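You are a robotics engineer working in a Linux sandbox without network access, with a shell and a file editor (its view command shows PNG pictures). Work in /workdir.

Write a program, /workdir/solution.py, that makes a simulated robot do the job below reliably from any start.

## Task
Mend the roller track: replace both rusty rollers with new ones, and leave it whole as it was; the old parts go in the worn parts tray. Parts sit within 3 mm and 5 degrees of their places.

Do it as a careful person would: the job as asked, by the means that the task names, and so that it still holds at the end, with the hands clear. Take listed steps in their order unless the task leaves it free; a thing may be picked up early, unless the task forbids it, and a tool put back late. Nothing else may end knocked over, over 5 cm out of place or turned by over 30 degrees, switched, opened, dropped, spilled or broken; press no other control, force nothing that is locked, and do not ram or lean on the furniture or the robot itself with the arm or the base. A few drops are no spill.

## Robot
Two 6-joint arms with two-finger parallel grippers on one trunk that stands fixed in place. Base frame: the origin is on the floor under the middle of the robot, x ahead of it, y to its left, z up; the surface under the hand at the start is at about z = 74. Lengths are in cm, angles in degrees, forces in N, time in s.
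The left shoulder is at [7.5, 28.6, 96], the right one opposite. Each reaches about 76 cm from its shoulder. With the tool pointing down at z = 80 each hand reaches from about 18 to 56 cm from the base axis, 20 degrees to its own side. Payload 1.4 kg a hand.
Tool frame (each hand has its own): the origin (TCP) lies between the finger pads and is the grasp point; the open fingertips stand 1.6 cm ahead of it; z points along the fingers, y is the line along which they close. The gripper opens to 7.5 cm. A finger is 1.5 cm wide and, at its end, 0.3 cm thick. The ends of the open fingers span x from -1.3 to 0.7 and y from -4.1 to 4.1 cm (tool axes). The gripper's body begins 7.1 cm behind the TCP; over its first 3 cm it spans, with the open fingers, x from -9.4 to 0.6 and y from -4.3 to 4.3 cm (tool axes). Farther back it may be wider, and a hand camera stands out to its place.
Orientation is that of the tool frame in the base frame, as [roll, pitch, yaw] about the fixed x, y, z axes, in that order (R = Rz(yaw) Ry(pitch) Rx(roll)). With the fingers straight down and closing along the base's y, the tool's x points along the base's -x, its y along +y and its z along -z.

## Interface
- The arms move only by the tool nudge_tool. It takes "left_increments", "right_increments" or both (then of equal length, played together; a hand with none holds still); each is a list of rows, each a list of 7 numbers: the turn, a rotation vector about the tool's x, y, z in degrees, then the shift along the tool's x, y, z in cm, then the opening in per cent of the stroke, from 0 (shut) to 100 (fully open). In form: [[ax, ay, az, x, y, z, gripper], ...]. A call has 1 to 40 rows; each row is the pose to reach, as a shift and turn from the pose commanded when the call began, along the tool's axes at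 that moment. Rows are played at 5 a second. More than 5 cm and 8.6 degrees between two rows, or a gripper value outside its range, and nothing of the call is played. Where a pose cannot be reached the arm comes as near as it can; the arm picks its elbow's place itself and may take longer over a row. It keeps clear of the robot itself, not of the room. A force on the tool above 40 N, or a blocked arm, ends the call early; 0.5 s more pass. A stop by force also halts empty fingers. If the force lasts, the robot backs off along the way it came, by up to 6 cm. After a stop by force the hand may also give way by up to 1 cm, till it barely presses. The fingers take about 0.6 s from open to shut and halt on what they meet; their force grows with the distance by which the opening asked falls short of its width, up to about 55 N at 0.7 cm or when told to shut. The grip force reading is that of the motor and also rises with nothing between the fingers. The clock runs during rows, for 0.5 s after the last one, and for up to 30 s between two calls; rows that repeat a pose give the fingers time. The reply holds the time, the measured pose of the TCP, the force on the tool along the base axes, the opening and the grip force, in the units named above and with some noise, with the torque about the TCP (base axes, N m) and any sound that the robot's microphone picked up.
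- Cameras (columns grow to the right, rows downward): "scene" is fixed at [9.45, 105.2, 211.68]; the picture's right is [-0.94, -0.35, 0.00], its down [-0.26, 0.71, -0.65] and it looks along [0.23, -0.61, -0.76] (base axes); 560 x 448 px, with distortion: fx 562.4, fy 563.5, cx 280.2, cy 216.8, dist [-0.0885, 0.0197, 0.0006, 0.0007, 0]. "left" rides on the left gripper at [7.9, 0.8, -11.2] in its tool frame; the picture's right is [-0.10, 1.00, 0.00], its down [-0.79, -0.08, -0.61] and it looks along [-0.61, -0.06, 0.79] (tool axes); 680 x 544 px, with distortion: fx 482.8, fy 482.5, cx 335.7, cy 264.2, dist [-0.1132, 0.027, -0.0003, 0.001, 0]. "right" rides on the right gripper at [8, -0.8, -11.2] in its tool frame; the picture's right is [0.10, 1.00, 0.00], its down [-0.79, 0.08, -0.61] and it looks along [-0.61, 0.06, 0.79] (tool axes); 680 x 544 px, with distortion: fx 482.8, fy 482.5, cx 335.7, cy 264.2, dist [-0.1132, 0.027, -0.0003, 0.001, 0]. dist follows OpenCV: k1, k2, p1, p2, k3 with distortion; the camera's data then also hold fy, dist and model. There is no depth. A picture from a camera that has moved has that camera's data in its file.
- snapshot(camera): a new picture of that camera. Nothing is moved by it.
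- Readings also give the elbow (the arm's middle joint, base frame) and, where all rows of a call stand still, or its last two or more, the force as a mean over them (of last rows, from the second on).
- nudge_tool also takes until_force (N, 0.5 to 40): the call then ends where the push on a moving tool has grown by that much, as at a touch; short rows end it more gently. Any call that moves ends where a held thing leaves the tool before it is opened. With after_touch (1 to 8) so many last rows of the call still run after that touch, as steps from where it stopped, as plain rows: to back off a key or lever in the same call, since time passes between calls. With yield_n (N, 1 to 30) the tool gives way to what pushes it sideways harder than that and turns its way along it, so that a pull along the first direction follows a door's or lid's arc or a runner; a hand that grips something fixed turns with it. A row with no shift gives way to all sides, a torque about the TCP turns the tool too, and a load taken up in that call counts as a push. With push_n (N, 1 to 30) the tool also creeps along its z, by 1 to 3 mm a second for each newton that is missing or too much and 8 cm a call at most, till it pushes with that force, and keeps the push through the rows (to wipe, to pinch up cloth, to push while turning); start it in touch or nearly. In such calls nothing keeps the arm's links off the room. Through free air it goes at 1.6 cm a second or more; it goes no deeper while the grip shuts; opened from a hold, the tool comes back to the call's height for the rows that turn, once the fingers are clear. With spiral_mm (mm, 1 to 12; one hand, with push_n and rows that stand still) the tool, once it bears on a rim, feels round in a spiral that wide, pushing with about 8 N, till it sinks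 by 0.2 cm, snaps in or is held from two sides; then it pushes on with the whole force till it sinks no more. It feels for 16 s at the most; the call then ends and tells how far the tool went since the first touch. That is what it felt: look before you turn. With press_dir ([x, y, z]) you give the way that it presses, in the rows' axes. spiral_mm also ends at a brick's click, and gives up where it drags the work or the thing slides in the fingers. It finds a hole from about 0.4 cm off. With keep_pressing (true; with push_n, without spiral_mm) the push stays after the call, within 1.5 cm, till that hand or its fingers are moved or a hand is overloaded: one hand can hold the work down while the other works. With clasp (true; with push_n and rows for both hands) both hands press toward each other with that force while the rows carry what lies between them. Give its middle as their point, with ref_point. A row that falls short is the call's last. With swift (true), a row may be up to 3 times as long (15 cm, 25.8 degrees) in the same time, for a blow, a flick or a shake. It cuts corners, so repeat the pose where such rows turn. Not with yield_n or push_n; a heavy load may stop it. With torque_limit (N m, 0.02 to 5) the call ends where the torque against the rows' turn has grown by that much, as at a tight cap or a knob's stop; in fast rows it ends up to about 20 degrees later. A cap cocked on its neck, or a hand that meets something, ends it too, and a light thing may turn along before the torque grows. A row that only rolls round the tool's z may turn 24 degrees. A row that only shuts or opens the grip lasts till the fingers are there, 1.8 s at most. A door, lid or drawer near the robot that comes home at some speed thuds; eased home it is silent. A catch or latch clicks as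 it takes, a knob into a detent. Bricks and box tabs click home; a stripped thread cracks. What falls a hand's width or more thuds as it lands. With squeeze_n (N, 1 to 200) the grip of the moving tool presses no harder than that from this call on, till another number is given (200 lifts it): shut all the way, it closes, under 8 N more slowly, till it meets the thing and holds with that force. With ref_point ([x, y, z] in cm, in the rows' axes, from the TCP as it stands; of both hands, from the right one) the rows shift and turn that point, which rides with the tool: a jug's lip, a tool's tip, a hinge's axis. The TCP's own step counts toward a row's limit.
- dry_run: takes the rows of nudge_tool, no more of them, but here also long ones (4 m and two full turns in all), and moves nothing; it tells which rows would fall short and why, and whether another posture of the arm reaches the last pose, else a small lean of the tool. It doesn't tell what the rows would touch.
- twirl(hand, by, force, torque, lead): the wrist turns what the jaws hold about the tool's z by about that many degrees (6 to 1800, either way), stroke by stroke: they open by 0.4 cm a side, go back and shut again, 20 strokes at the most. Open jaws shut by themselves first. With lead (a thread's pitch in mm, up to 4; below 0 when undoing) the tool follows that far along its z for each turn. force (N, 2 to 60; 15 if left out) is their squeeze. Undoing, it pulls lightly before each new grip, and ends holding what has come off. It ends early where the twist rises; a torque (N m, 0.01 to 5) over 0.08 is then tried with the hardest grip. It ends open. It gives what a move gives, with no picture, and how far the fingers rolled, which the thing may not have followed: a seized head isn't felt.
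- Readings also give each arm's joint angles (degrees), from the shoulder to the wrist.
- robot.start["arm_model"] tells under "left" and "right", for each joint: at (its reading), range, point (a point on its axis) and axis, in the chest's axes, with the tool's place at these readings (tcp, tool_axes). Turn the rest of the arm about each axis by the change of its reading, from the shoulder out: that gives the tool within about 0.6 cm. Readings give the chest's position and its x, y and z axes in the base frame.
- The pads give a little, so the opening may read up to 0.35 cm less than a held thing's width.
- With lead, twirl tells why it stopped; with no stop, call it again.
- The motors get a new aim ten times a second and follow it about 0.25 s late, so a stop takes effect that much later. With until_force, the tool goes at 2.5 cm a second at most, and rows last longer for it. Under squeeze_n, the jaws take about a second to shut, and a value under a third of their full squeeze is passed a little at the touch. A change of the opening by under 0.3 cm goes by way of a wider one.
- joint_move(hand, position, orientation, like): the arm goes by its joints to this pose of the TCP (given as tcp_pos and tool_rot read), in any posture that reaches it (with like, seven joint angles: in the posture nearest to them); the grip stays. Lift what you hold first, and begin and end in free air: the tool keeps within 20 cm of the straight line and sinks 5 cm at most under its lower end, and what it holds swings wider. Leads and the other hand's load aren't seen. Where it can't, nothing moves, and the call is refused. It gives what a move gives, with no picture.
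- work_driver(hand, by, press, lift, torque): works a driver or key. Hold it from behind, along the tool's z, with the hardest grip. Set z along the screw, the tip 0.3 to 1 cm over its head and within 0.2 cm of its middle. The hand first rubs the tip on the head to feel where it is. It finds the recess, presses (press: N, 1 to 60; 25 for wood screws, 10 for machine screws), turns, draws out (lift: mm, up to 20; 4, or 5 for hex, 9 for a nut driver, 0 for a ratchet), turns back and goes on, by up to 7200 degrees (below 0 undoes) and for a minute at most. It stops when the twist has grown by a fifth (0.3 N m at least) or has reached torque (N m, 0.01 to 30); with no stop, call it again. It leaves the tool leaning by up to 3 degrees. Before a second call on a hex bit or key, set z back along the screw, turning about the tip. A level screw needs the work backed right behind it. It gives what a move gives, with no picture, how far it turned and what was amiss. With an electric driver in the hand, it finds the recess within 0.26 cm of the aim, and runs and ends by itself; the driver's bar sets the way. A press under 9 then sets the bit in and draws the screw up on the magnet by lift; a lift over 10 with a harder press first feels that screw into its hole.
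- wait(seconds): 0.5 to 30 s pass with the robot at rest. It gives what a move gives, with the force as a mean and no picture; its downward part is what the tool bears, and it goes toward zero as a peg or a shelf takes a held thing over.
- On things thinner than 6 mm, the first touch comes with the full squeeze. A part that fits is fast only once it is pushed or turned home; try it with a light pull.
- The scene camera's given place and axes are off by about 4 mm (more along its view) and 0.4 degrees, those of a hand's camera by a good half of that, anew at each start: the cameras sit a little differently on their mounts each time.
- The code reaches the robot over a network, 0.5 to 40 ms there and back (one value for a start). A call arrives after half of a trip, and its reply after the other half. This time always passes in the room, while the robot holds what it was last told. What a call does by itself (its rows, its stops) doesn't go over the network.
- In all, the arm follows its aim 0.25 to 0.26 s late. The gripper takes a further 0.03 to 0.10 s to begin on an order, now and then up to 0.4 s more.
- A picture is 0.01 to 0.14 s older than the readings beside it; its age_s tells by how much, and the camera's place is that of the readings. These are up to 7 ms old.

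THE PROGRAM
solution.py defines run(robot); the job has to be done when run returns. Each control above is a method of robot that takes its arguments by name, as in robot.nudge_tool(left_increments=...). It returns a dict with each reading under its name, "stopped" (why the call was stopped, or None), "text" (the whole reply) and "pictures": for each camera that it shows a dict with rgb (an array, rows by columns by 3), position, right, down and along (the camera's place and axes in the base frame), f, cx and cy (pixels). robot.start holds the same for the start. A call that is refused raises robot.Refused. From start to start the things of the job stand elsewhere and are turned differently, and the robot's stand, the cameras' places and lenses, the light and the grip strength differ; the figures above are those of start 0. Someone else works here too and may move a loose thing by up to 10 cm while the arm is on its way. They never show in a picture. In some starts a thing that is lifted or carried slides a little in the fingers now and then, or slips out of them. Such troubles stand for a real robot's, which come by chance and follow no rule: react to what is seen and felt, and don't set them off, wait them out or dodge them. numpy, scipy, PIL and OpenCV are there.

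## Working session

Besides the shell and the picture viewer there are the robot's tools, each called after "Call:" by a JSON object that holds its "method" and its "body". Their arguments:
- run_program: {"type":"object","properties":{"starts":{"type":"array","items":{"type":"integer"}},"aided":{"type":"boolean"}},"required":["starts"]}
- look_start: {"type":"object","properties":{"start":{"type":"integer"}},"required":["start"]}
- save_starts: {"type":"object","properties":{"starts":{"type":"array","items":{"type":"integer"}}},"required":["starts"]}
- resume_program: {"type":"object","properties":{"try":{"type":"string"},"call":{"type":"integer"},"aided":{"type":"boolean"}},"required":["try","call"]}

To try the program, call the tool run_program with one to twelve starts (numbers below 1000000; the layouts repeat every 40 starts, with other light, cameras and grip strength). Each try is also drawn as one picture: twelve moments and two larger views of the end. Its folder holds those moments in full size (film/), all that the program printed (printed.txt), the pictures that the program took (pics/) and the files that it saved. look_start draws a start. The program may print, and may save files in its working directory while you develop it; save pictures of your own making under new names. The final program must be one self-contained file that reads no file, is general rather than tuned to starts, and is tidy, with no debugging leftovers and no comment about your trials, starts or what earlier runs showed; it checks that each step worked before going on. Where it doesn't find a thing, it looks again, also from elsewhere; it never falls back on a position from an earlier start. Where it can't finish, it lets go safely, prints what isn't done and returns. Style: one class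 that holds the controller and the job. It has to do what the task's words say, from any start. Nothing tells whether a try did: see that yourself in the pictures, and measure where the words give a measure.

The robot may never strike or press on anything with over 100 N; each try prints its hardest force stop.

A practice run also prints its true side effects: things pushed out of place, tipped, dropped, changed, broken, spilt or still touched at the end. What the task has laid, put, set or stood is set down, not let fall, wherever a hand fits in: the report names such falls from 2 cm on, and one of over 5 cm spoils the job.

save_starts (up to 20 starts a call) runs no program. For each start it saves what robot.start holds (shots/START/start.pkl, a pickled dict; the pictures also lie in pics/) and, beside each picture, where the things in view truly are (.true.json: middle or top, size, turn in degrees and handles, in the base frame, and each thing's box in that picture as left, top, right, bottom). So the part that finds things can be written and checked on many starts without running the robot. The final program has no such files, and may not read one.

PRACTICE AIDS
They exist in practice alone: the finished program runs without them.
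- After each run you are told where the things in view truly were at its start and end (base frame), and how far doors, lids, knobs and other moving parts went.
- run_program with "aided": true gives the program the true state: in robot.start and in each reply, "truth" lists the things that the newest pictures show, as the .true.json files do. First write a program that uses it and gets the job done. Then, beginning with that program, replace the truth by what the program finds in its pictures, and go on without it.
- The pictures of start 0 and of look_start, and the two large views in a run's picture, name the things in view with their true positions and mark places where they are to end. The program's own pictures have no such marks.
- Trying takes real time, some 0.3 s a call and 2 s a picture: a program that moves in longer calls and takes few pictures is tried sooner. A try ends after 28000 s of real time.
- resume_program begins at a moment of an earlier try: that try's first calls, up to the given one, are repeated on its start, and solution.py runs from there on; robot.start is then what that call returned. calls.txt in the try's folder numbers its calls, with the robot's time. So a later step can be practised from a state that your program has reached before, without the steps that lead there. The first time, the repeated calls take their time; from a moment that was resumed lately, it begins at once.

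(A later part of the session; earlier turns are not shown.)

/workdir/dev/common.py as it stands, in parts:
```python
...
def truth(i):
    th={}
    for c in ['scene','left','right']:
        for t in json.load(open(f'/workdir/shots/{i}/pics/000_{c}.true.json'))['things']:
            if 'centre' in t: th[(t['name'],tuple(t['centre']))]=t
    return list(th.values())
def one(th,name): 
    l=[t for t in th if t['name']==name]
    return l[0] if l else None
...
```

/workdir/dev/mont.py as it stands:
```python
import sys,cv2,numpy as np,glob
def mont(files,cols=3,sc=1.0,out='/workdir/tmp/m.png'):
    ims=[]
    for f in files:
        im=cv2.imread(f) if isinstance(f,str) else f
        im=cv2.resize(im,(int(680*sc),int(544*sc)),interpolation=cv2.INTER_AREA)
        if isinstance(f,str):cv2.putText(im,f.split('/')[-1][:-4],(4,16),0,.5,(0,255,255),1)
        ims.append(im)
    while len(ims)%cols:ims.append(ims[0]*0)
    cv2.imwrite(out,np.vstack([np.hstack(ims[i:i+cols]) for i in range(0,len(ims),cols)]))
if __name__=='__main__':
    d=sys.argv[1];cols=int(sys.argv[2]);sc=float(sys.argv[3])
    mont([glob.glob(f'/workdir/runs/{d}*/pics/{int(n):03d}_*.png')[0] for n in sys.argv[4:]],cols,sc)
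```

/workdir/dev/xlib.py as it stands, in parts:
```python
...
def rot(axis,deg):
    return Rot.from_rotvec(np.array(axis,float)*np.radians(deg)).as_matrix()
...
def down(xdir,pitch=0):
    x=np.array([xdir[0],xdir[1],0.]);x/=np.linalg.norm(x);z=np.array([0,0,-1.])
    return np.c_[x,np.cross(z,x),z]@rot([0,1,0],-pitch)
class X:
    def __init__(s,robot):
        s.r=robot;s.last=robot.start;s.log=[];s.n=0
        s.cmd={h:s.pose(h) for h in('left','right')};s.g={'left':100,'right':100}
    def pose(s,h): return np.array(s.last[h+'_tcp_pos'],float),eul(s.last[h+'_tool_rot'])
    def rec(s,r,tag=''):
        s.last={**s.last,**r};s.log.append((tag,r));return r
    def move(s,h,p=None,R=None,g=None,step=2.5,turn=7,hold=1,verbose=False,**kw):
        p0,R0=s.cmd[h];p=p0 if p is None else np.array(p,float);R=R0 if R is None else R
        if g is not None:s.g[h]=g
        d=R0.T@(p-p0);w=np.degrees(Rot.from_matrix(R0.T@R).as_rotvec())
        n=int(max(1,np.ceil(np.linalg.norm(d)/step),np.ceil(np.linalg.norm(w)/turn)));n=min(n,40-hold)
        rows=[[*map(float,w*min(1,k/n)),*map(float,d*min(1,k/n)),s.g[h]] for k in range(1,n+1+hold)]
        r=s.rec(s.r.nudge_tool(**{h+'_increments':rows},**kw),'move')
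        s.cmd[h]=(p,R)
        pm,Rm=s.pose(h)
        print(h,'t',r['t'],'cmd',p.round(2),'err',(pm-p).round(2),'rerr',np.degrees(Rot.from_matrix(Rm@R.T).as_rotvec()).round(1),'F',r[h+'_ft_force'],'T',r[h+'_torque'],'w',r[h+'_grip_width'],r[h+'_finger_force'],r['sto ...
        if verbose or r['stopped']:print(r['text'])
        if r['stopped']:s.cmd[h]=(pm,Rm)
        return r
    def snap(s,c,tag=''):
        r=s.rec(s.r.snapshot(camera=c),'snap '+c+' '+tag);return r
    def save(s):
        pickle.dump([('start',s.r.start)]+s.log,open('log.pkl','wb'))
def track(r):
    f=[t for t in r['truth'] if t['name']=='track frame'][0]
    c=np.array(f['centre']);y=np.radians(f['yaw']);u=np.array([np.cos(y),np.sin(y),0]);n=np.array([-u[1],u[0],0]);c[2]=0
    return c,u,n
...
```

View /workdir/tmp/m.png

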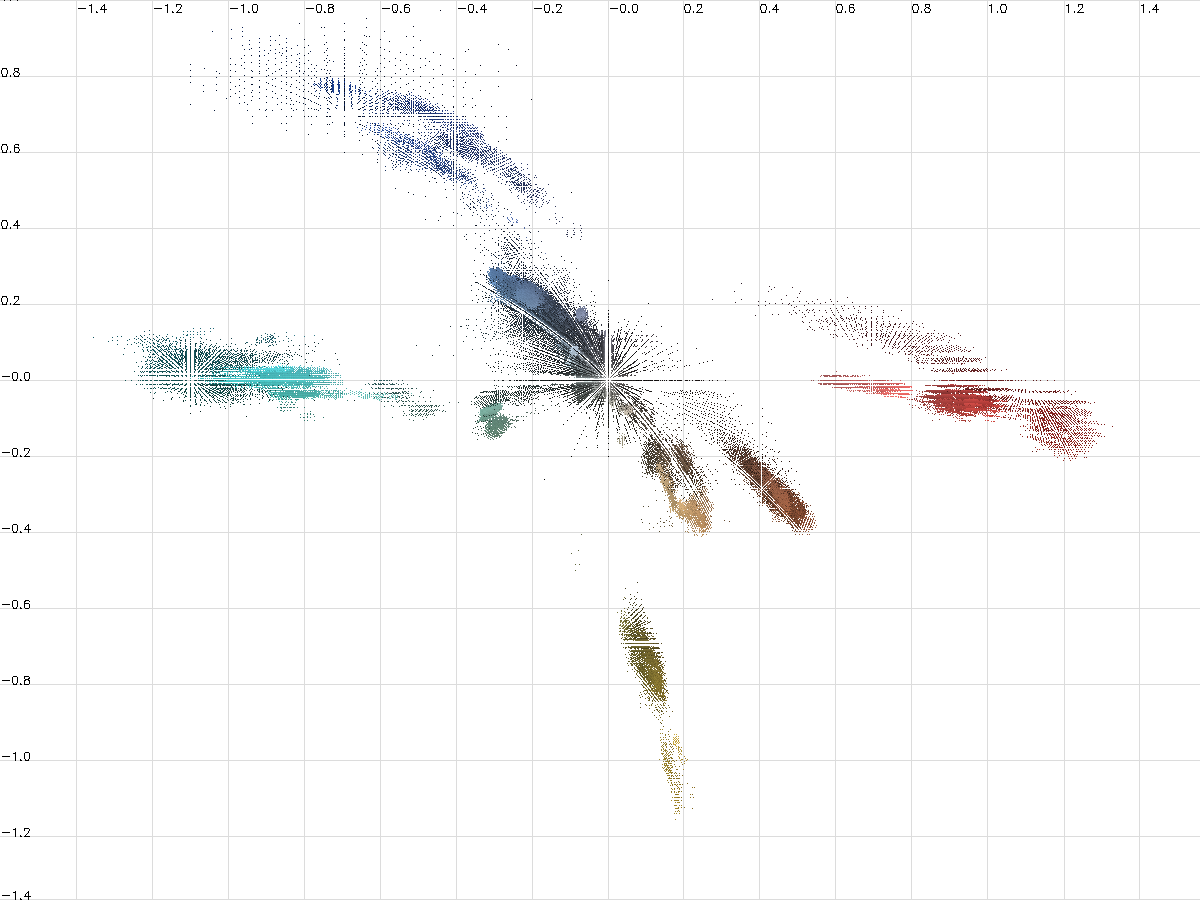

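```bash
cd /workdir/dev && cat > e2.py <<'E'
def run(robot):
    x=X(robot)
    c,u,n=track(robot.start)
    rng=np.random.default_rng(1)
    try:
      for h,o,sg in(('right','left',1),('left','right',-1)):
        x.move(o,[28,40*sg,100],down([-1,0]))
        for k in range(14):
            if k<7:
                p=c+u*rng.uniform(0,8)*sg+n*rng.uniform(-12,-4)+Z*rng.uniform(84,92);R=rot(Z,rng.uniform(-8,8))@down(-n,rng.uniform(0,25))
            else:
                p=c+u*rng.uniform(4,14)*sg+n*rng.uniform(-9,-2)+Z*rng.uniform(84,92);R=rot(Z,rng.uniform(-8,8))@down(u*sg,rng.uniform(0,25))
            x.move(h,p,R,g=[100,100,55,25,0,100,100][k%7],hold=2);x.snap(h)
        p=c+u*5*sg-n*7+Z*88;R=down(-n,10)
        x.move(h,p,R,g=100);x.snap(h)
        for d in (u,n,Z):
            for s in (1,-1):
                x.move(h,p+d*s*2.5);x.move(h,p);x.snap(h)
      x.snap('scene')
    finally:
        x.save()
E
sed -i 's/^        print(h,.t.,r/        if verbose or LOUD:print(h,"t",r/; s/^class X:/LOUD=False\nclass X:/' xlib.py
cat xlib.py e2.py > ../solution.py
cat > vis.py <<'E'
import numpy as np, cv2
from scipy.spatial.transform import Rotation

X, Y, Z = np.eye(3)
TABLE = 74.0
BENCH, TEAL, RUST, WOOD, RED, BLACK, STEEL, GREY, BLUE = range(9)
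PAINT = np.array([[85, 105, 135], [80, 195, 190], [135, 78, 52], [185, 150, 105], [195, 65, 60],
                  [38, 38, 42], [170, 178, 190], [150, 160, 170], [20, 45, 105]], float)

def unit(v):
    return v / (np.linalg.norm(v, axis=-1, keepdims=True) + 1e-12)

def pose(p=(0, 0, 0), R=None):
    T = np.eye(4)
    T[:3, 3] = p
    if R is not None:
        T[:3, :3] = R
    return T

def turn(axis, degrees):
    return Rotation.from_rotvec(np.asarray(axis, float) * np.radians(degrees)).as_matrix()

def inv(T):
    return pose(-T[:3, :3].T @ T[:3, 3], T[:3, :3].T)

def apply(T, P):
    return np.asarray(P, float) @ T[:3, :3].T + T[:3, 3]

def twist(d, about):
    R = Rotation.from_rotvec(d[3:]).as_matrix()
    return pose(d[:3] + about - R @ about, R)

def untwist(T, about):
    return np.r_[apply(T, about) - about, Rotation.from_matrix(T[:3, :3]).as_rotvec()]

def prism(outline, y0, y1, paint):
    """A convex outline in (x, z), counter-clockwise, drawn out along y."""
    a = np.array([[x, y0, z] for x, z in outline], float)
    b = a + Y * (y1 - y0)
    a1, b1 = np.roll(a, -1, 0), np.roll(b, -1, 0)
    normals = np.vstack([unit(np.cross(Y, a1 - a)), -Y, Y])
    planes = np.c_[normals, (normals * np.vstack([a, a[0], b[0]])).sum(1)]
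    edges = np.concatenate([np.stack(e, 1) for e in ((a, a1), (b, b1), (a, b))])
    return dict(planes=planes, edges=edges, paint=paint)

def box(x0, x1, y0, y1, z0, z1, paint):
    return prism([(x0, z0), (x1, z0), (x1, z1), (x0, z1)], y0, y1, paint)

def rod(a, b, radius, paint):
    return dict(ends=np.array([a, b], float), radius=radius, paint=paint)

def placed(solids, T):
    out = []
    for s in solids:
        s = dict(s)
        if 'planes' in s:
            n = s['planes'][:, :3] @ T[:3, :3].T
            s['planes'] = np.c_[n, s['planes'][:, 3] + n @ T[:3, 3]]
            s['edges'] = apply(T, s['edges'])
        else:
            s['ends'] = apply(T, s['ends'])
        out.append(s)
    return out

def cast(solids, eye, rays):
    """First solid on each ray: distance, paint and the upward part of its normal."""
    best = np.full(len(rays), 1e4)
    paint, up = np.full(len(rays), BENCH), np.ones(len(rays))
    rows = np.arange(len(rays))
    for s in solids:
        if 'planes' in s:
            n, d = s['planes'][:, :3], s['planes'][:, 3]
        else:
            a, b = s['ends']
            axis = unit(b - a)
            n, d = np.array([-axis, axis]), np.array([-axis @ a, axis @ b])
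        slope = rays @ n.T + 1e-12
        t = (d - n @ eye) / slope
        near = np.where(slope < 0, t, -1e4)
        face = near.argmax(1)
        enter, leave, nz = near[rows, face], np.where(slope > 0, t, 1e4).min(1), n[face, 2]
        if 'ends' in s:
            o = eye - a - axis * ((eye - a) @ axis)
            r = rays - np.outer(rays @ axis, axis)
            rr, ro = (r * r).sum(1) + 1e-12, r @ o
            disc = ro ** 2 - rr * (o @ o - s['radius'] ** 2)
            root = np.sqrt(np.maximum(disc, 0))
            t0, t1 = (-ro - root) / rr, np.where(disc > 0, (-ro + root) / rr, -1e4)
            nz = np.where(t0 > enter, (o[2] + t0 * r[:, 2]) / s['radius'], nz)
            enter, leave = np.maximum(enter, t0), np.minimum(leave, t1)
        hit = (enter < leave) & (enter > 0) & (enter < best)
        best[hit], paint[hit], up[hit] = enter[hit], s['paint'], nz[hit]
    return best, paint, up

def outline(solids, eye, step):
    """Points along the solids' edges and silhouettes, with their directions."""
    points, tangents, owner = [], [], []
    for k, s in enumerate(solids):
        if s.get('mute'):
            continue
        if 'planes' in s:
            lines = s['edges']
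        else:
            a, b = s['ends']
            axis, r = unit(b - a), s['radius']
            o = eye - a - axis * ((eye - a) @ axis)
            e1 = unit(o)
            e2 = np.cross(axis, e1)
            c = min(r / np.linalg.norm(o), 1)
            lines = [s['ends'] + r * (c * e1 + side * np.sqrt(1 - c * c) * e2) for side in (-1, 1)]
            w = np.linspace(0, 2 * np.pi, max(10, int(9 * r / step)), endpoint=False)[:, None]
            for end in s['ends'][s.get('rims', [0, 1])]:
                points.append(end + r * (np.cos(w) * e1 + np.sin(w) * e2))
                tangents.append(np.cos(w) * e2 - np.sin(w) * e1)
                owner += [k] * len(w)
        for a, b in lines:
            length = np.linalg.norm(b - a)
            if length > 0.6:
                n = int(np.ceil(length / step)) + (length < 3)
                points.append(a + np.outer((np.arange(n) + 0.5) / n, b - a))
                tangents.append(np.tile((b - a) / length, (n, 1)))
                owner += [k] * n
    return np.vstack(points), np.vstack(tangents), np.array(owner)

class View:
    def __init__(self, picture, hand=None, opening=7.5):
        self.rgb = picture['rgb'].astype(np.float32)
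        self.size = np.array(self.rgb.shape[1::-1])
        self.f = np.array([picture['f'], picture.get('fy', picture['f'])])
        self.c = np.array([picture['cx'], picture['cy']])
        self.dist = np.array(picture.get('dist', np.zeros(5)), float)
        axes = np.array([picture[k] for k in ('right', 'down', 'along')], float).T
        self.read = pose(picture['position'], Rotation.from_matrix(axes).as_matrix())
        self.T = self.read.copy()
        smooth = cv2.GaussianBlur(self.rgb, (0, 0), 1.0)
        log = np.log(smooth + 8)
        a, b = log[..., 0] - log[..., 1], log[..., 2] - log[..., 1]
        warm = (b < -0.12) & (b > -0.52) & (a > 0.07)
        self.label = np.zeros(a.shape, np.uint8)
        self.label[(a < -0.42) & (b < 0.22) & (b > -0.2)] = TEAL
        self.label[warm] = WOOD
        self.label[warm & (a > 0.12 - 0.55 * b)] = RUST
        self.label[(a > 0.5 - 1.2 * b) & (a > 0.5)] = RED
        self.label[(b > 0.42) & (a < -0.2)] = BLUE
        self.free = np.ones(a.shape, np.uint8)
        self.free[:4] = self.free[-4:] = self.free[:, :4] = self.free[:, -4:] = 0
        if hand: self.mask_hand(hand, opening)

    def mask_hand(self, hand, opening):
        k = (7.5 - opening) / 5.65
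        m = np.zeros_like(self.free)
        for wide, shut in FINGERS:
            P = np.array(wide) * (1 - k) + np.array(shut) * k
            if hand == 'left': P[:, 0] = 2 * 335.7 - P[:, 0]
            cv2.fillPoly(m, [P.astype(np.int32)], 1)
        self.free[cv2.dilate(m, cv2.getStructuringElement(cv2.MORPH_ELLIPSE, (17, 17))) > 0] = 0

    def project(self, P, T=None):
        Q = apply(inv(self.T if T is None else T), P)
        xy = np.clip(Q[..., :2] / np.maximum(Q[..., 2:], 1e-3), -1.3, 1.3)
        x, y = xy[..., 0], xy[..., 1]
        k1, k2, p1, p2, k3 = self.dist
        r2 = x * x + y * y
        g = 1 + r2 * (k1 + r2 * (k2 + r2 * k3))
        return np.stack([x * g + 2 * p1 * x * y + p2 * (r2 + 2 * x * x),
                         y * g + p1 * (r2 + 2 * y * y) + 2 * p2 * x * y], -1) * self.f + self.c

    def rays(self, pixels):
        K = np.array([[self.f[0], 0, self.c[0]], [0, self.f[1], self.c[1]], [0, 0, 1]])
        xy = cv2.undistortPoints(np.asarray(pixels, float).reshape(-1, 1, 2), K, self.dist)[:, 0]
        return unit(np.c_[xy, np.ones(len(xy))]) @ self.T[:3, :3].T

    def at(self, image, pixels):
        ij = np.clip(np.rint(pixels), 0, self.size - 1).astype(int)
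        return image[ij[..., 1], ij[..., 0]]

    def edges(self, solids, others, reach, step):
        """The model's visible edge points, each with the picture's likely edges across it."""
        eye = self.T[:3, 3]
        P, tangent, owner = outline(solids, eye, step)
        px = self.project(P)
        along = self.project(P + 0.01 * tangent) - px
        keep = (self.at(self.free, px) > 0) & (np.linalg.norm(along, axis=1) > 0.012)
        P, px, along, owner = P[keep], px[keep], unit(along[keep]), owner[keep]
        if len(P) < 5:
            return None
        across = along[:, ::-1] * [1, -1]
        scene = solids + others
        far = np.linalg.norm(P - eye, axis=1)
        keep = cast(scene, eye, unit(P - eye))[0] > far - 0.12
        sides = [cast(scene, eye, self.rays(px + s * 1.5 * across)) for s in (-1, 1)]
        keep &= np.minimum(sides[0][0], sides[1][0]) > far - 1.0
        colour = [PAINT[paint] * np.where(paint == STEEL, 1, 0.5 + 0.5 * np.clip(up, 0, 1))[:, None] for _, paint, up in sides]
        change = colour[1] - colour[0]
        keep &= np.linalg.norm(change, axis=1) > 22
        if keep.sum() < 5:
            return None
        P, px, along, across, change, owner = (v[keep] for v in (P, px, along, across, change, owner))
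        paints = [side[1][keep] for side in sides]
        s = np.arange(-reach - 4, reach + 5)
        line = px[:, None] + s[None, :, None] * across[:, None]
        profile = sum(cv2.remap(self.rgb, (line + k * along[:, None]).astype(np.float32), None, cv2.INTER_LINEAR, borderMode=cv2.BORDER_REPLICATE)
                      for k in (-1.5, 0, 1.5)) / 3
        slope = cv2.filter2D(profile, -1, np.array([[-1, -2, 0, 2, 1]], np.float32) / 8)
        size = np.linalg.norm(slope, axis=2)
        agree = (slope * unit(change)[:, None]).sum(2) / (size + 1e-6)
        label, free = self.at(self.label, line), self.at(self.free, line)
        mid = np.s_[:, 4:-4]
        score = np.clip((size[mid] - 1.5) / 6, 0, 1) * np.clip(agree[mid] * 2 + 0.2, 0, 1)
        score *= (size[mid] >= size[:, 3:-5]) & (size[mid] > size[:, 5:-3]) & (free[:, 2:-6] & free[:, 6:-2] > 0)
        for paint, seen in zip(paints, (label[:, 1:-7], label[:, 7:-1])):
            expect = np.where(np.isin(paint, (BLACK, STEEL, GREY)), BENCH, paint)[:, None]
            score *= np.where(seen == expect, 1, np.where(expect == BENCH, 0.15, 0.04))
        bend = size[:, 3:-5] - 2 * size[mid] + size[:, 5:-3]
        offset = s[4:-4] + 0.5 * (size[:, 3:-5] - size[:, 5:-3]) / np.minimum(bend, -1e-6)
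        top = np.argsort(-score, axis=1)[:, :6]
        return P, px, across, np.take_along_axis(offset, top, 1), np.take_along_axis(score, top, 1), owner, paints

    def fit(self, solids, others, about, spread, reach=30, step=0.6):
        """The rigid motion of the solids that lays their edges on the picture's."""
        prior = np.linalg.inv(spread) if np.ndim(spread) == 2 else np.diag(1 / np.square(spread))
        d = np.zeros(6)
        reaches = [r for r in (reach, 22, 12, 6) if r <= reach] + [4]
        for r in reaches:
            C = twist(d, about)
            found = self.edges(placed(solids, C), others, r, step * (1.7 if r > 12 else 1))
            if found is None:
                return None
            P, px, across, offset, score, owner, paints = found
            P0 = apply(inv(C), P)
            J = np.stack([((self.project(apply(twist(d + e * 1e-4, about), P0)) - px) * across).sum(1) / 1e-4 for e in np.eye(6)], 1)
            move = np.zeros(6)
            for width in np.geomspace(r / 1.6, max(r / 6, 0.6), 8):
                miss = offset - (J @ move)[:, None]
                w = score * np.exp(-0.5 * (miss / width) ** 2)
                w /= w.sum(1, keepdims=True) + 0.12
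                weight = w.sum(1) / (max(width, 0.8) ** 2 * 4)
                target = (w * offset).sum(1) / (w.sum(1) + 1e-9)
                H = J.T @ (J * weight[:, None]) + prior
                move = np.linalg.solve(H, J.T @ (weight * target) - prior @ d)
            d = d + move
        res = target - J @ move
        good = (w.sum(1) > 0.5) & (np.abs(res) < 1.3)
        self.last = dict(P=P, px=px, across=across, target=target, good=good, owner=owner, paints=paints, res=res, J=J)
        return dict(C=twist(d, about), d=d, cov=np.linalg.inv(H), support=good.mean(), count=int(good.sum()), rms=float(np.sqrt(np.mean(res[good] ** 2))) if good.any() else 9)

FINGERS = [
    ([(223, 192), (214, 190), (190, 222), (163, 250), (60, 338), (24, 386), (6, 410), (25, 470), (70, 544), (200, 544), (200, 400)],
     [(309, 198), (300, 197), (280, 228), (262, 256), (186, 350), (166, 402), (154, 434), (160, 470), (200, 544), (292, 544), (295, 405)]),
    ([(457, 210), (467, 212), (497, 260), (627, 386), (643, 415), (560, 520), (560, 544), (448, 544), (448, 232)],
     [(374, 204), (381, 204), (405, 256), (506, 380), (516, 413), (490, 470), (490, 544), (361, 544), (363, 250)]),
    ([(90, 395), (331, 416), (331, 466), (532, 470), (560, 544), (90, 544)],
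     [(200, 402), (470, 424), (470, 466), (532, 470), (545, 544), (90, 544), (100, 448), (200, 448)]),
]

PITCH = 6.6
G = dict(bar_in=7.9, bar_out=9.9, bar_top=4.6, floor=3.4, slot=0.45, mouth=0.66, lip=4.25, rail_y=8.85, rail_w=0.95, rail_h=2.4, hole=0.34, hole_x=9.9, hole_y=0.0,
         body=7.35, cap=7.5, r=2.0, axis=3.8, half=17.0, rail_half=17.0)

def rail_solids():
    h = G['rail_h'] / 2
    return [box(-G['rail_half'], G['rail_half'], -G['rail_w'], G['rail_w'], -h, h, TEAL)] + [
        dict(rod((x, 0, h - 0.01), (x, 0, h + 0.01), G['hole'], BLACK), rims=[1]) for x in (-G['hole_x'], G['hole_x'])]

def roller_solids(paint):
    return [rod(-G['body'] * Y, G['body'] * Y, G['r'], paint), dict(rod(-G['cap'] * Y, G['cap'] * Y, G['r'] - 0.05, BLACK), mute=True),
            dict(rod(-9.1 * Y, 9.1 * Y, 0.4, STEEL), mute=True)]

def frame_solids():
    out = []
    g = G
    for y0, y1 in ((-g['bar_out'], -g['bar_in']), (g['bar_in'], g['bar_out'])):
        out.append(box(-g['half'], g['half'], y0, y1, 0, g['floor'], GREY))
        for k in range(-3, 3):
            a, b = k * PITCH, (k + 1) * PITCH
            left = [(-g['half'], g['bar_top']), (-g['half'], g['floor'])] if k == -3 else [(a + g['mouth'], g['bar_top']), (a + g['slot'], g['lip']), (a + g['slot'], g['floor'])]
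            right = [(g['half'], g['floor']), (g['half'], g['bar_top'])] if k == 2 else [(b - g['slot'], g['floor']), (b - g['slot'], g['lip']), (b - g['mouth'], g['bar_top'])]
            out.append(prism(left + right, y0, y1, GREY))
    return out

def track_solids(rails=(-1, 1), rollers=(STEEL, RUST, STEEL, RUST, STEEL)):
    out = frame_solids()
    for s in rails:
        out += placed(rail_solids(), pose((0, s * G['rail_y'], G['bar_top'] + G['rail_h'] / 2)))
    for k, paint in enumerate(rollers):
        if paint is not None:
            out += placed(roller_solids(paint), pose(((k - 2) * PITCH, 0, G['axis'])))
    return out

def draw(v, sc=1):
    im = cv2.resize(v.rgb.astype(np.uint8)[:, :, ::-1], None, fx=sc, fy=sc).copy()
    cs, _ = cv2.findContours(1 - v.free, cv2.RETR_LIST, cv2.CHAIN_APPROX_SIMPLE)
    cv2.drawContours(im, [(c * sc).astype(np.int32) for c in cs], -1, (255, 0, 255), 1)
    L = v.last
    for p, g in zip(L['px'], L['good']):
        cv2.circle(im, tuple(int(t) for t in (p + .5) * sc * 16 - 8), 20, (0, 255, 0) if g else (0, 0, 255), -1, cv2.LINE_AA, 4)
    return im
E
```

```text
(no output)
```

Call:
{"method": "run_program", "body": {"starts": [5,10], "aided": true}}

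```text
start 5: the program ran to its end; ended at 85 s after 99 calls; force stops 0; side effects: none; picture: runs/004_start5/film.png
truly, at the start (base frame, cm): track frame middle [41.8, -3.4, 77.0], turned -77.0 degrees; track roller middle [39.0, 9.5, 77.8], turned -77.0 degrees; track roller middle [31.9, 27.2, 76.8], turned 12.0 degrees; track roller middle [41.8, -3.4, 77.8], turned -77.0 degrees; track roller middle [38.4, 28.5, 76.8], turned 12.0 degrees; track roller middle [44.7, -16.3, 77.8], turned -77.0 degrees; guide rail middle [33.2, -5.4, 79.8], turned -77.0 degrees; guide rail middle [50.5, -1.5, 79.8], turned -77.0 degrees; rusty roller middle [40.4, 3.0, 77.8], turned -77.0 degrees; rusty roller middle [43.3, -9.9, 77.8], turned -77.0 degrees; worn parts tray top [39.4, -34.9, 74.4], turned -81.0 degrees; roller rest middle [41.7, 29.2, 75.6], turned 12.0 degrees; worn parts tray middle [39.4, -34.9, 76.0], turned -81.0 degrees; leaflet middle [73.3, -0.5, 87.3], turned -84.0 degrees
truly, at the end (base frame, cm): track frame middle [41.8, -3.4, 77.0], turned -77.0 degrees; track roller middle [39.0, 9.5, 77.8], turned -77.0 degrees; track roller middle [31.9, 27.2, 76.8], turned 12.0 degrees; track roller middle [41.8, -3.4, 77.8], turned -77.0 degrees; track roller middle [38.4, 28.5, 76.8], turned 12.0 degrees; track roller middle [44.7, -16.3, 77.8], turned -77.0 degrees; guide rail middle [33.2, -5.4, 79.8], turned -77.0 degrees; guide rail middle [50.5, -1.5, 79.8], turned -77.0 degrees; rusty roller middle [40.4, 3.0, 77.8], turned -77.0 degrees; rusty roller middle [43.3, -9.9, 77.8], turned -77.0 degrees; worn parts tray top [39.4, -34.9, 74.4], turned -81.0 degrees; worn parts tray middle [39.4, -34.9, 76.0], turned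 -81.0 degrees; roller rest middle [41.7, 29.2, 75.6], turned 12.0 degrees; leaflet middle [73.3, -0.5, 87.3], turned -84.0 degrees

start 10: the program ran to its end; ended at 88 s after 99 calls; force stops 0; side effects: none; picture: runs/004_start10/film.png
truly, at the start (base frame, cm): track frame middle [39.6, -0.6, 77.0], turned -102.0 degrees; track roller middle [42.3, 12.3, 77.8], turned -102.0 degrees; track roller middle [35.9, 33.4, 76.8], turned 13.0 degrees; track roller middle [39.6, -0.6, 77.8], turned -102.0 degrees; track roller middle [42.4, 34.9, 76.8], turned 13.0 degrees; track roller middle [36.9, -13.5, 77.8], turned -102.0 degrees; guide rail middle [30.9, 1.2, 79.8], turned -102.0 degrees; guide rail middle [48.3, -2.4, 79.8], turned -102.0 degrees; rusty roller middle [41.0, 5.9, 77.8], turned -102.0 degrees; rusty roller middle [38.2, -7.1, 77.8], turned -102.0 degrees; worn parts tray top [44.9, -36.3, 74.4], turned -63.0 degrees; roller rest middle [45.7, 35.6, 75.6], turned 13.0 degrees; worn parts tray middle [44.9, -36.3, 76.0], turned -63.0 degrees
truly, at the end (base frame, cm): track frame middle [39.6, -0.6, 77.0], turned -102.0 degrees; track roller middle [42.3, 12.3, 77.8], turned -102.0 degrees; track roller middle [35.9, 33.4, 76.8], turned 13.0 degrees; track roller middle [39.6, -0.6, 77.8], turned -102.0 degrees; track roller middle [36.9, -13.5, 77.8], turned -102.0 degrees; guide rail middle [30.9, 1.2, 79.8], turned -102.0 degrees; guide rail middle [48.3, -2.4, 79.8], turned -102.0 degrees; rusty roller middle [41.0, 5.9, 77.8], turned -102.0 degrees; rusty roller middle [38.2, -7.1, 77.8], turned -102.0 degrees; worn parts tray top [44.9, -36.3, 74.4], turned -63.0 degrees; worn parts tray middle [44.9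, -36.3, 76.0], turned -63.0 degrees; roller rest middle [45.7, 35.6, 75.6], turned 13.0 degrees; leaflet middle [75.0, -9.7, 87.3], turned -89.0 degrees
```

```bash
cd /workdir/dev && cat > t1.py <<'E'
import sys,time,pickle
from vis import *
import common
from mont import mont
np.set_printoptions(precision=2,suppress=True,linewidth=200)
def trackT(i):
    th=common.truth(i);f=common.one(th,'track frame')
    rs=[t['centre'] for t in th if 'roller' in t['name'] and t['name']!='roller rest' and t['centre'][2]>77.5]
    rs=np.array(sorted(rs,key=lambda c:-c[1]));d=(np.arange(len(rs))-(len(rs)-1)/2)@rs
    return pose((*rs[:,:2].mean(0),74),turn(Z,np.degrees(np.arctan2(d[1],d[0]))))
def tcp(r,h): return pose(r[h+'_tcp_pos'],common.Rot.from_euler('xyz',r[h+'_tool_rot'],degrees=True).as_matrix())
if __name__=='__main__':
  run,i=sys.argv[1],int(sys.argv[2])
  log=pickle.load(open(f'/workdir/runs/{run}_start{i}/log.pkl','rb'));T=trackT(i);S=placed(track_solids(),T)
  ims=[];out=[]
  for tag,r in log:
    for h,p in r.get('pictures',{}).items():
        if h=='scene':continue
        v=View(p,h,r[h+'_grip_width']);t0=time.time();A=tcp(r,h)
        f=v.fit(S,[],A[:3,3],[.7,.7,.7,.07,.07,.07],reach=45)
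        if f is None: print(h,'none');continue
        d=untwist(inv(f['C']),A[:3,3]);out.append((h,r,inv(f['C'])@v.read,f['support']))
        print(h[0],np.array(r[h+'_joint angles'])[[0,1,3,4,5,6]].round(0),'dp',d[:3],'dr',np.degrees(d[3:]),'tool',A[:3,:3].T@d[:3],np.degrees(A[:3,:3].T@d[3:]),'%.2f %d %.2f'%(f['support'],f['count'],f['rms']))
        ims.append(draw(v))
  mont([ims[k] for k in (0,3,5,10,12,25)],3,.9)
  pickle.dump(out,open(f'/workdir/tmp/fit_{run}_{i}.pkl','wb'))
E
time python3 t1.py 004 5
```

```text
Traceback (most recent call last):
  File "/workdir/dev/t1.py", line 19, in <module>
    v=View(p,h,r[h+'_grip_width']);t0=time.time();A=tcp(r,h)
  File "/workdir/dev/vis.py", line 147, in __init__
    if hand: self.mask_hand(hand, opening)
             ~~~~~~~~~~~~~~^^^^^^^^^^^^^^^
  File "/workdir/dev/vis.py", line 153, in mask_hand
    P = np.array(wide) * (1 - k) + np.array(shut) * k
        ~~~~~~~~~~~~~~~~~~~~~~~~~^~~~~~~~~~~~~~~~~~~~
ValueError: operands could not be broadcast together with shapes (6,2) (8,2) 

real	0m0.365s
user	0m0.417s
sys	0m0.108s
```

View /workdir/tmp/m.png

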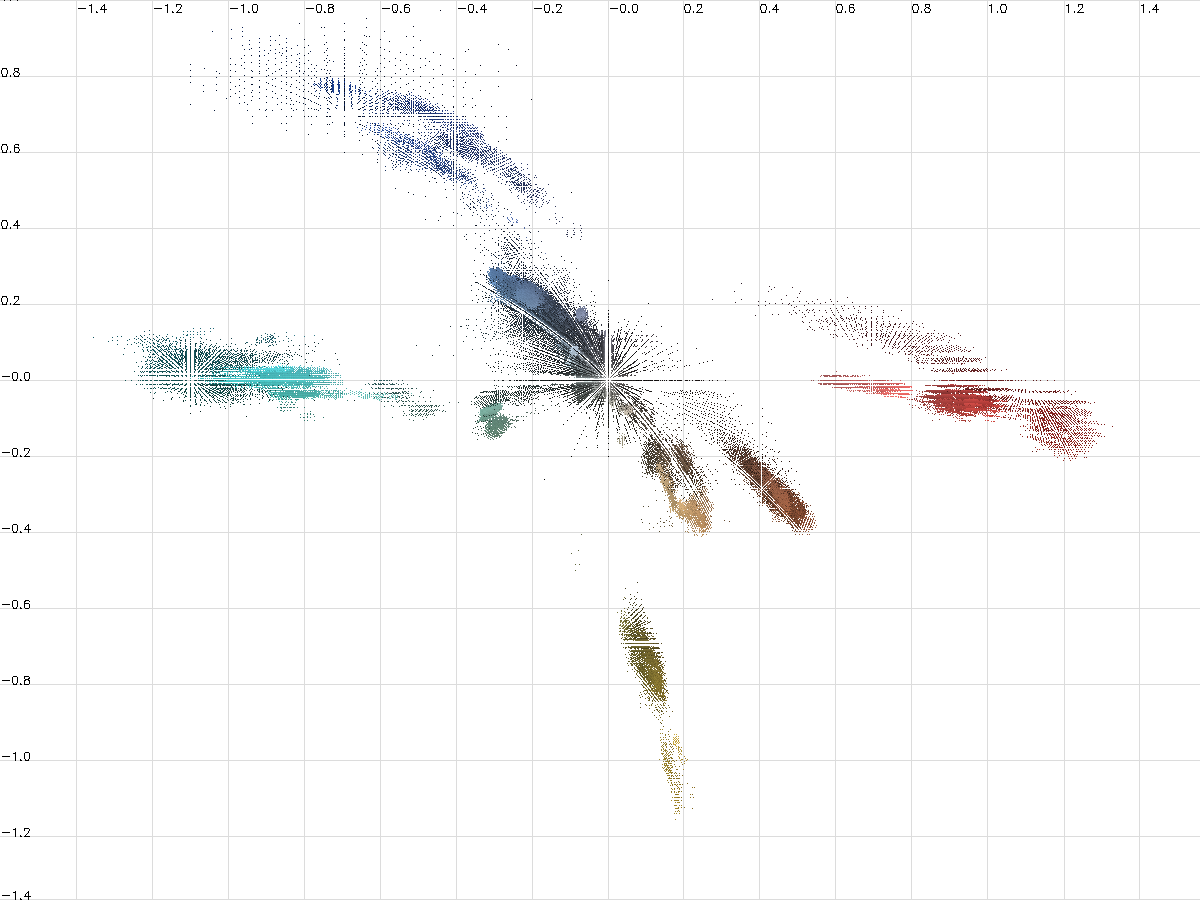

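```bash
cd /workdir/dev && python3 - <<'E'
s=open('vis.py').read()
s=s.replace("([(90, 395), (331, 416), (331, 466), (532, 470), (560, 544), (90, 544)],","([(90, 395), (331, 416), (331, 466), (532, 470), (560, 544), (90, 544), (90, 448), (90, 440)],")
open('vis.py','w').write(s)
E
time python3 t1.py 004 5
```

```text
r [34. 20. 83. 77. 90. 33.] dp [ 0.21 -0.27  0.21] dr [-2.55  0.11 -0.63] tool [-0.21 -0.27 -0.21] [2.56 0.12 0.6 ] 0.81 652 0.49
l [31. 16. 88. 76. 90. 31.] dp [-0.2  -0.41 -0.06] dr [-0.51  0.03  0.35] tool [ 0.21 -0.41  0.05] [ 0.51  0.03 -0.35] 0.62 405 0.42Traceback (most recent call last):
  File "/workdir/dev/t1.py", line 19, in <module>
    v=View(p,h,r[h+'_grip_width']);t0=time.time();A=tcp(r,h)
               ~^^^^^^^^^^^^^^^^^
KeyError: 'right_grip_width'

real	0m0.646s
user	0m0.749s
sys	0m0.092s
```

```bash
cd /workdir/dev && python3 - <<'E'
s=open('t1.py').read()
s=s.replace("  for tag,r in log:\n","  last={}\n  for tag,r in log:\n    r=last={**last,'pictures':{},**r}\n")
open('t1.py','w').write(s)
E
time python3 t1.py 004 5; python3 -c "
import pickle
l=pickle.load(open('/workdir/runs/004_start5/log.pkl','rb'));print({k:v for k,v in l[3][1].items() if k!='truth' and k!='pictures'})"
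```

```text
r [34. 20. 83. 77. 90. 33.] dp [ 0.21 -0.27  0.21] dr [-2.55  0.11 -0.63] tool [-0.21 -0.27 -0.21] [2.56 0.12 0.6 ] 0.81 652 0.49
l [31. 16. 88. 76. 90. 31.] dp [-0.2  -0.41 -0.06] dr [-0.51  0.03  0.35] tool [ 0.21 -0.41  0.05] [ 0.51  0.03 -0.35] 0.62 405 0.42
r [33. 32. 90. 49. 92. 13.] dp [ 0.06 -0.29  0.16] dr [-2.28  0.26 -0.65] tool [ 0.02 -0.29 -0.17] [2.13 1.01 0.35] 0.77 315 0.49
r [33. 36. 81. 62. 90. 19.] dp [ 0.16 -0.24  0.22] dr [-2.52  0.03 -0.5 ] tool [-0.1  -0.27 -0.22] [2.45 0.65 0.44] 0.77 393 0.48
r [ 32.  25. 100.  48.  91.  14.] dp [ 0.04 -0.27  0.19] dr [-2.37  0.53 -0.65] tool [ 0.02 -0.27 -0.2 ] [2.16 1.22 0.4 ] 0.72 389 0.61
r [ 36.  21. 105.  49.  93.  28.] dp [ 0.22 -0.44  0.08] dr [-2.49 -0.05 -0.92] tool [-0.16 -0.47 -0.07] [2.56 0.3  0.64] 0.69 387 0.46
r [ 35.   6. 122.  28.  96.  14.] dp [ 0.02 -0.35 -0.04] dr [-2.07  0.49 -1.  ] tool [ 0.11 -0.33 -0.  ] [2.02 1.18 0.22] 0.72 432 0.43
r [ 35.  12. 120.  27. 101.  25.] dp [ 0.07 -0.36  0.02] dr [-2.04  0.37 -0.92] tool [-0.03 -0.37 -0.01] [2.18 0.64 0.04] 0.72 369 0.45
r [ 38.  12. 113.  42.  96.  20.] dp [ 0.2  -0.49  0.04] dr [-2.36  0.09 -1.11] tool [-0.06 -0.53 -0.02] [2.44 0.77 0.51] 0.70 396 0.43
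r [ 28.  16. 108.  54.  88. -74.] dp [-0.06 -0.43  0.26] dr [-2.    0.43 -0.55] tool [ 0.39  0.15 -0.28] [-0.83  1.87  0.56] 0.55 213 0.55
r [ 22.  25.  94.  56.  70. -77.] dp [-0.04 -0.39  0.1 ] dr [-2.47  1.25 -0.46] tool [ 0.32  0.1  -0.23] [-1.36  2.25  1.  ] 0.56 314 0.50
r [ 24.  20.  99.  56.  70. -72.] dp [ 0.03 -0.58  0.09] dr [-2.43  1.19 -0.8 ] tool [ 0.51  0.05 -0.29] [-1.12  2.25  1.29] 0.50 264 0.53
r [ 28.  28.  97.  54.  85. -80.] dp [ 0.14 -0.61  0.29] dr [-2.17  1.11 -0.65] tool [ 0.59  0.05 -0.34] [-1.65  1.74  0.81] 0.62 301 0.60
r [ 33.  29.  82.  65.  79. -75.] dp [ 0.17 -0.64  0.18] dr [-2.65  0.53 -0.72] tool [ 0.61  0.05 -0.31] [-1.19  2.35  0.95] 0.69 346 0.61
r [ 29.  16. 107.  53.  70. -76.] dp [ 0.02 -0.58  0.23] dr [-2.95  0.73 -0.54] tool [ 0.45  0.15 -0.41] [-1.24  2.62  1.07] 0.57 223 0.40
r [ 27.  17. 104.  54.  66. -80.] dp [ 0.1  -0.58  0.29] dr [-3.04  1.01 -0.31] tool [ 0.41  0.08 -0.5 ] [-1.61  2.59  1.04] 0.58 278 0.50
r [33. 23. 99. 48. 93. 20.] dp [ 0.09 -0.39  0.17] dr [-2.26  0.33 -0.96] tool [-0.03 -0.4  -0.17] [2.27 0.82 0.57] 0.75 426 0.53
r [33. 23. 99. 48. 93. 20.] dp [ 0.13 -0.41  0.16] dr [-2.31  0.33 -0.98] tool [-0.06 -0.42 -0.15] [2.32 0.83 0.57] 0.76 422 0.52
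r [33. 24. 98. 49. 93. 20.] dp [ 0.05 -0.28  0.14] dr [-2.44  0.38 -0.69] tool [-0.01 -0.28 -0.14] [2.37 0.92 0.3 ] 0.75 422 0.53
r [32. 24. 98. 49. 93. 19.] dp [ 0.12 -0.46  0.14] dr [-2.45  0.39 -1.01] tool [-0.04 -0.47 -0.13] [2.43 0.93 0.61] 0.74 416 0.52
r [ 33.  22. 100.  48.  93.  20.] dp [ 0.03 -0.27  0.17] dr [-2.36  0.32 -0.75] tool [ 0.   -0.27 -0.17] [2.33 0.83 0.34] 0.77 432 0.54
r [33. 23. 98. 49. 93. 20.] dp [ 0.05 -0.27  0.16] dr [-2.32  0.23 -0.73] tool [-0.02 -0.27 -0.16] [2.31 0.74 0.3 ] 0.77 404 0.51
r [ 33.  24. 100.  48.  93.  20.] dp [ 0.07 -0.33  0.12] dr [-2.47  0.41 -0.79] tool [-0.01 -0.34 -0.11] [2.41 0.95 0.42] 0.74 419 0.54
l [ 51.  36.  70.  66. 102.  61.] dp [-0.03 -0.15 -0.33] dr [-0.23  0.65  0.11] tool [ 0.14 -0.14  0.3 ] [ 0.06  0.68 -0.14] 0.77 442 0.41
l [ 52.  38.  67.  67. 110.  69.] dp [ 0.04 -0.11 -0.43] dr [-0.22  0.58  0.06] tool [ 0.16 -0.12  0.4 ] [ 0.    0.62 -0.07] 0.80 415 0.37
l [ 53.  25.  93.  53. 108.  60.] dp [-0.04 -0.12 -0.4 ] dr [-0.1   0.61  0.21] tool [ 0.19 -0.11  0.35] [-0.06  0.62 -0.19] 0.72 433 0.44
l [46. 46. 67. 62. 97. 57.] dp [-0.12 -0.24 -0.32] dr [-0.27  0.45 -0.09] tool [ 0.21 -0.21  0.29] [0.19 0.49 0.06] 0.72 375 0.48
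l [48. 31. 89. 56. 96. 54.] dp [-0.02 -0.1  -0.32] dr [-0.16  0.45  0.39] tool [ 0.07 -0.1   0.32] [ 0.07  0.47 -0.4 ] 0.66 393 0.47
l [ 54.  29.  88.  56. 106.  64.] dp [-0.05 -0.12 -0.41] dr [-0.02  0.72  0.29] tool [ 0.19 -0.11  0.37] [-0.2   0.71 -0.23] 0.74 432 0.41
l [ 52.  26.  88.  58. 108.  65.] dp [-0.2  -0.29 -0.36] dr [-0.21  0.62 -0.22] tool [ 0.37 -0.23  0.24] [0.12 0.65 0.19] 0.75 436 0.43
l [ 45.  35.  85.  53.  88. -24.] dp [-0.42  0.02 -0.1 ] dr [ 0.24  0.84 -0.23] tool [ 0.19 -0.38  0.08] [0.72 0.53 0.16] 0.56 251 0.47
l [ 47.  25. 101.  38.  83. -24.] dp [-0.4   0.23 -0.11] dr [0.35 0.64 0.02] tool [ 0.36 -0.31  0.01] [ 0.48  0.53 -0.17] 0.56 199 0.43
l [ 47.  32.  87.  51.  84. -27.] dp [-0.51  0.04 -0.12] dr [ 0.11  0.71 -0.23] tool [ 0.2  -0.48  0.08] [0.69 0.3  0.09] 0.52 225 0.46
l [ 40.  28.  88.  55.  83. -39.] dp [-0.54 -0.07 -0.24] dr [-0.06  0.17 -0.01] tool [ 0.08 -0.54  0.23] [ 0.18 -0.03 -0.03] 0.57 324 0.47
l [ 48.  29.  94.  49.  85. -32.] dp [-0.47  0.13 -0.42] dr [-0.45  0.19  0.37] tool [ 0.27 -0.44  0.39] [ 0.2  -0.41 -0.41] 0.55 185 0.50
l [ 42.  23.  92.  49.  81. -30.] dp [-0.52  0.01 -0.16] dr [ 0.    0.42 -0.36] tool [ 0.21 -0.49  0.1 ] [0.49 0.13 0.21] 0.60 281 0.49
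l [ 40.  21.  94.  55.  83. -33.] dp [-0.5  -0.07 -0.16] dr [-0.22  0.51 -0.28] tool [ 0.11 -0.5   0.14] [ 0.6  -0.07  0.15] 0.60 339 0.41
l [45. 33. 83. 58. 98. 58.] dp [ 0.   -0.18 -0.2 ] dr [-0.25  0.59  0.28] tool [ 0.07 -0.18  0.19] [ 0.07  0.63 -0.3 ] 0.73 415 0.49
l [46. 34. 82. 59. 98. 59.] dp [-0.21 -0.3  -0.3 ] dr [-0.21  0.65 -0.  ] tool [ 0.31 -0.25  0.25] [ 0.06  0.68 -0.  ] 0.73 418 0.52
l [46. 33. 84. 58. 98. 58.] dp [-0.   -0.16 -0.19] dr [-0.25  0.56  0.28] tool [ 0.07 -0.16  0.18] [ 0.07  0.6  -0.3 ] 0.74 422 0.49
l [45. 35. 82. 59. 98. 58.] dp [-0.04 -0.12 -0.3 ] dr [-0.21  0.62  0.24] tool [ 0.11 -0.11  0.29] [ 0.03  0.65 -0.24] 0.74 409 0.50
l [46. 32. 83. 58. 98. 58.] dp [-0.18 -0.33 -0.19] dr [-0.25  0.57 -0.01] tool [ 0.27 -0.28  0.14] [ 0.12  0.61 -0.01] 0.74 429 0.49
l [46. 33. 82. 59. 98. 58.] dp [-0.19 -0.32 -0.21] dr [-0.23  0.55  0.  ] tool [ 0.29 -0.27  0.16] [ 0.1   0.59 -0.03] 0.74 426 0.48
l [46. 34. 84. 58. 98. 58.] dp [-0.16 -0.28 -0.29] dr [-0.23  0.63  0.02] tool [ 0.26 -0.25  0.25] [ 0.08  0.66 -0.02] 0.73 410 0.51
{'stopped': None, 'text': 'taken', 'taken': ''}
real	0m6.744s
user	0m6.708s
sys	0m0.239s
```

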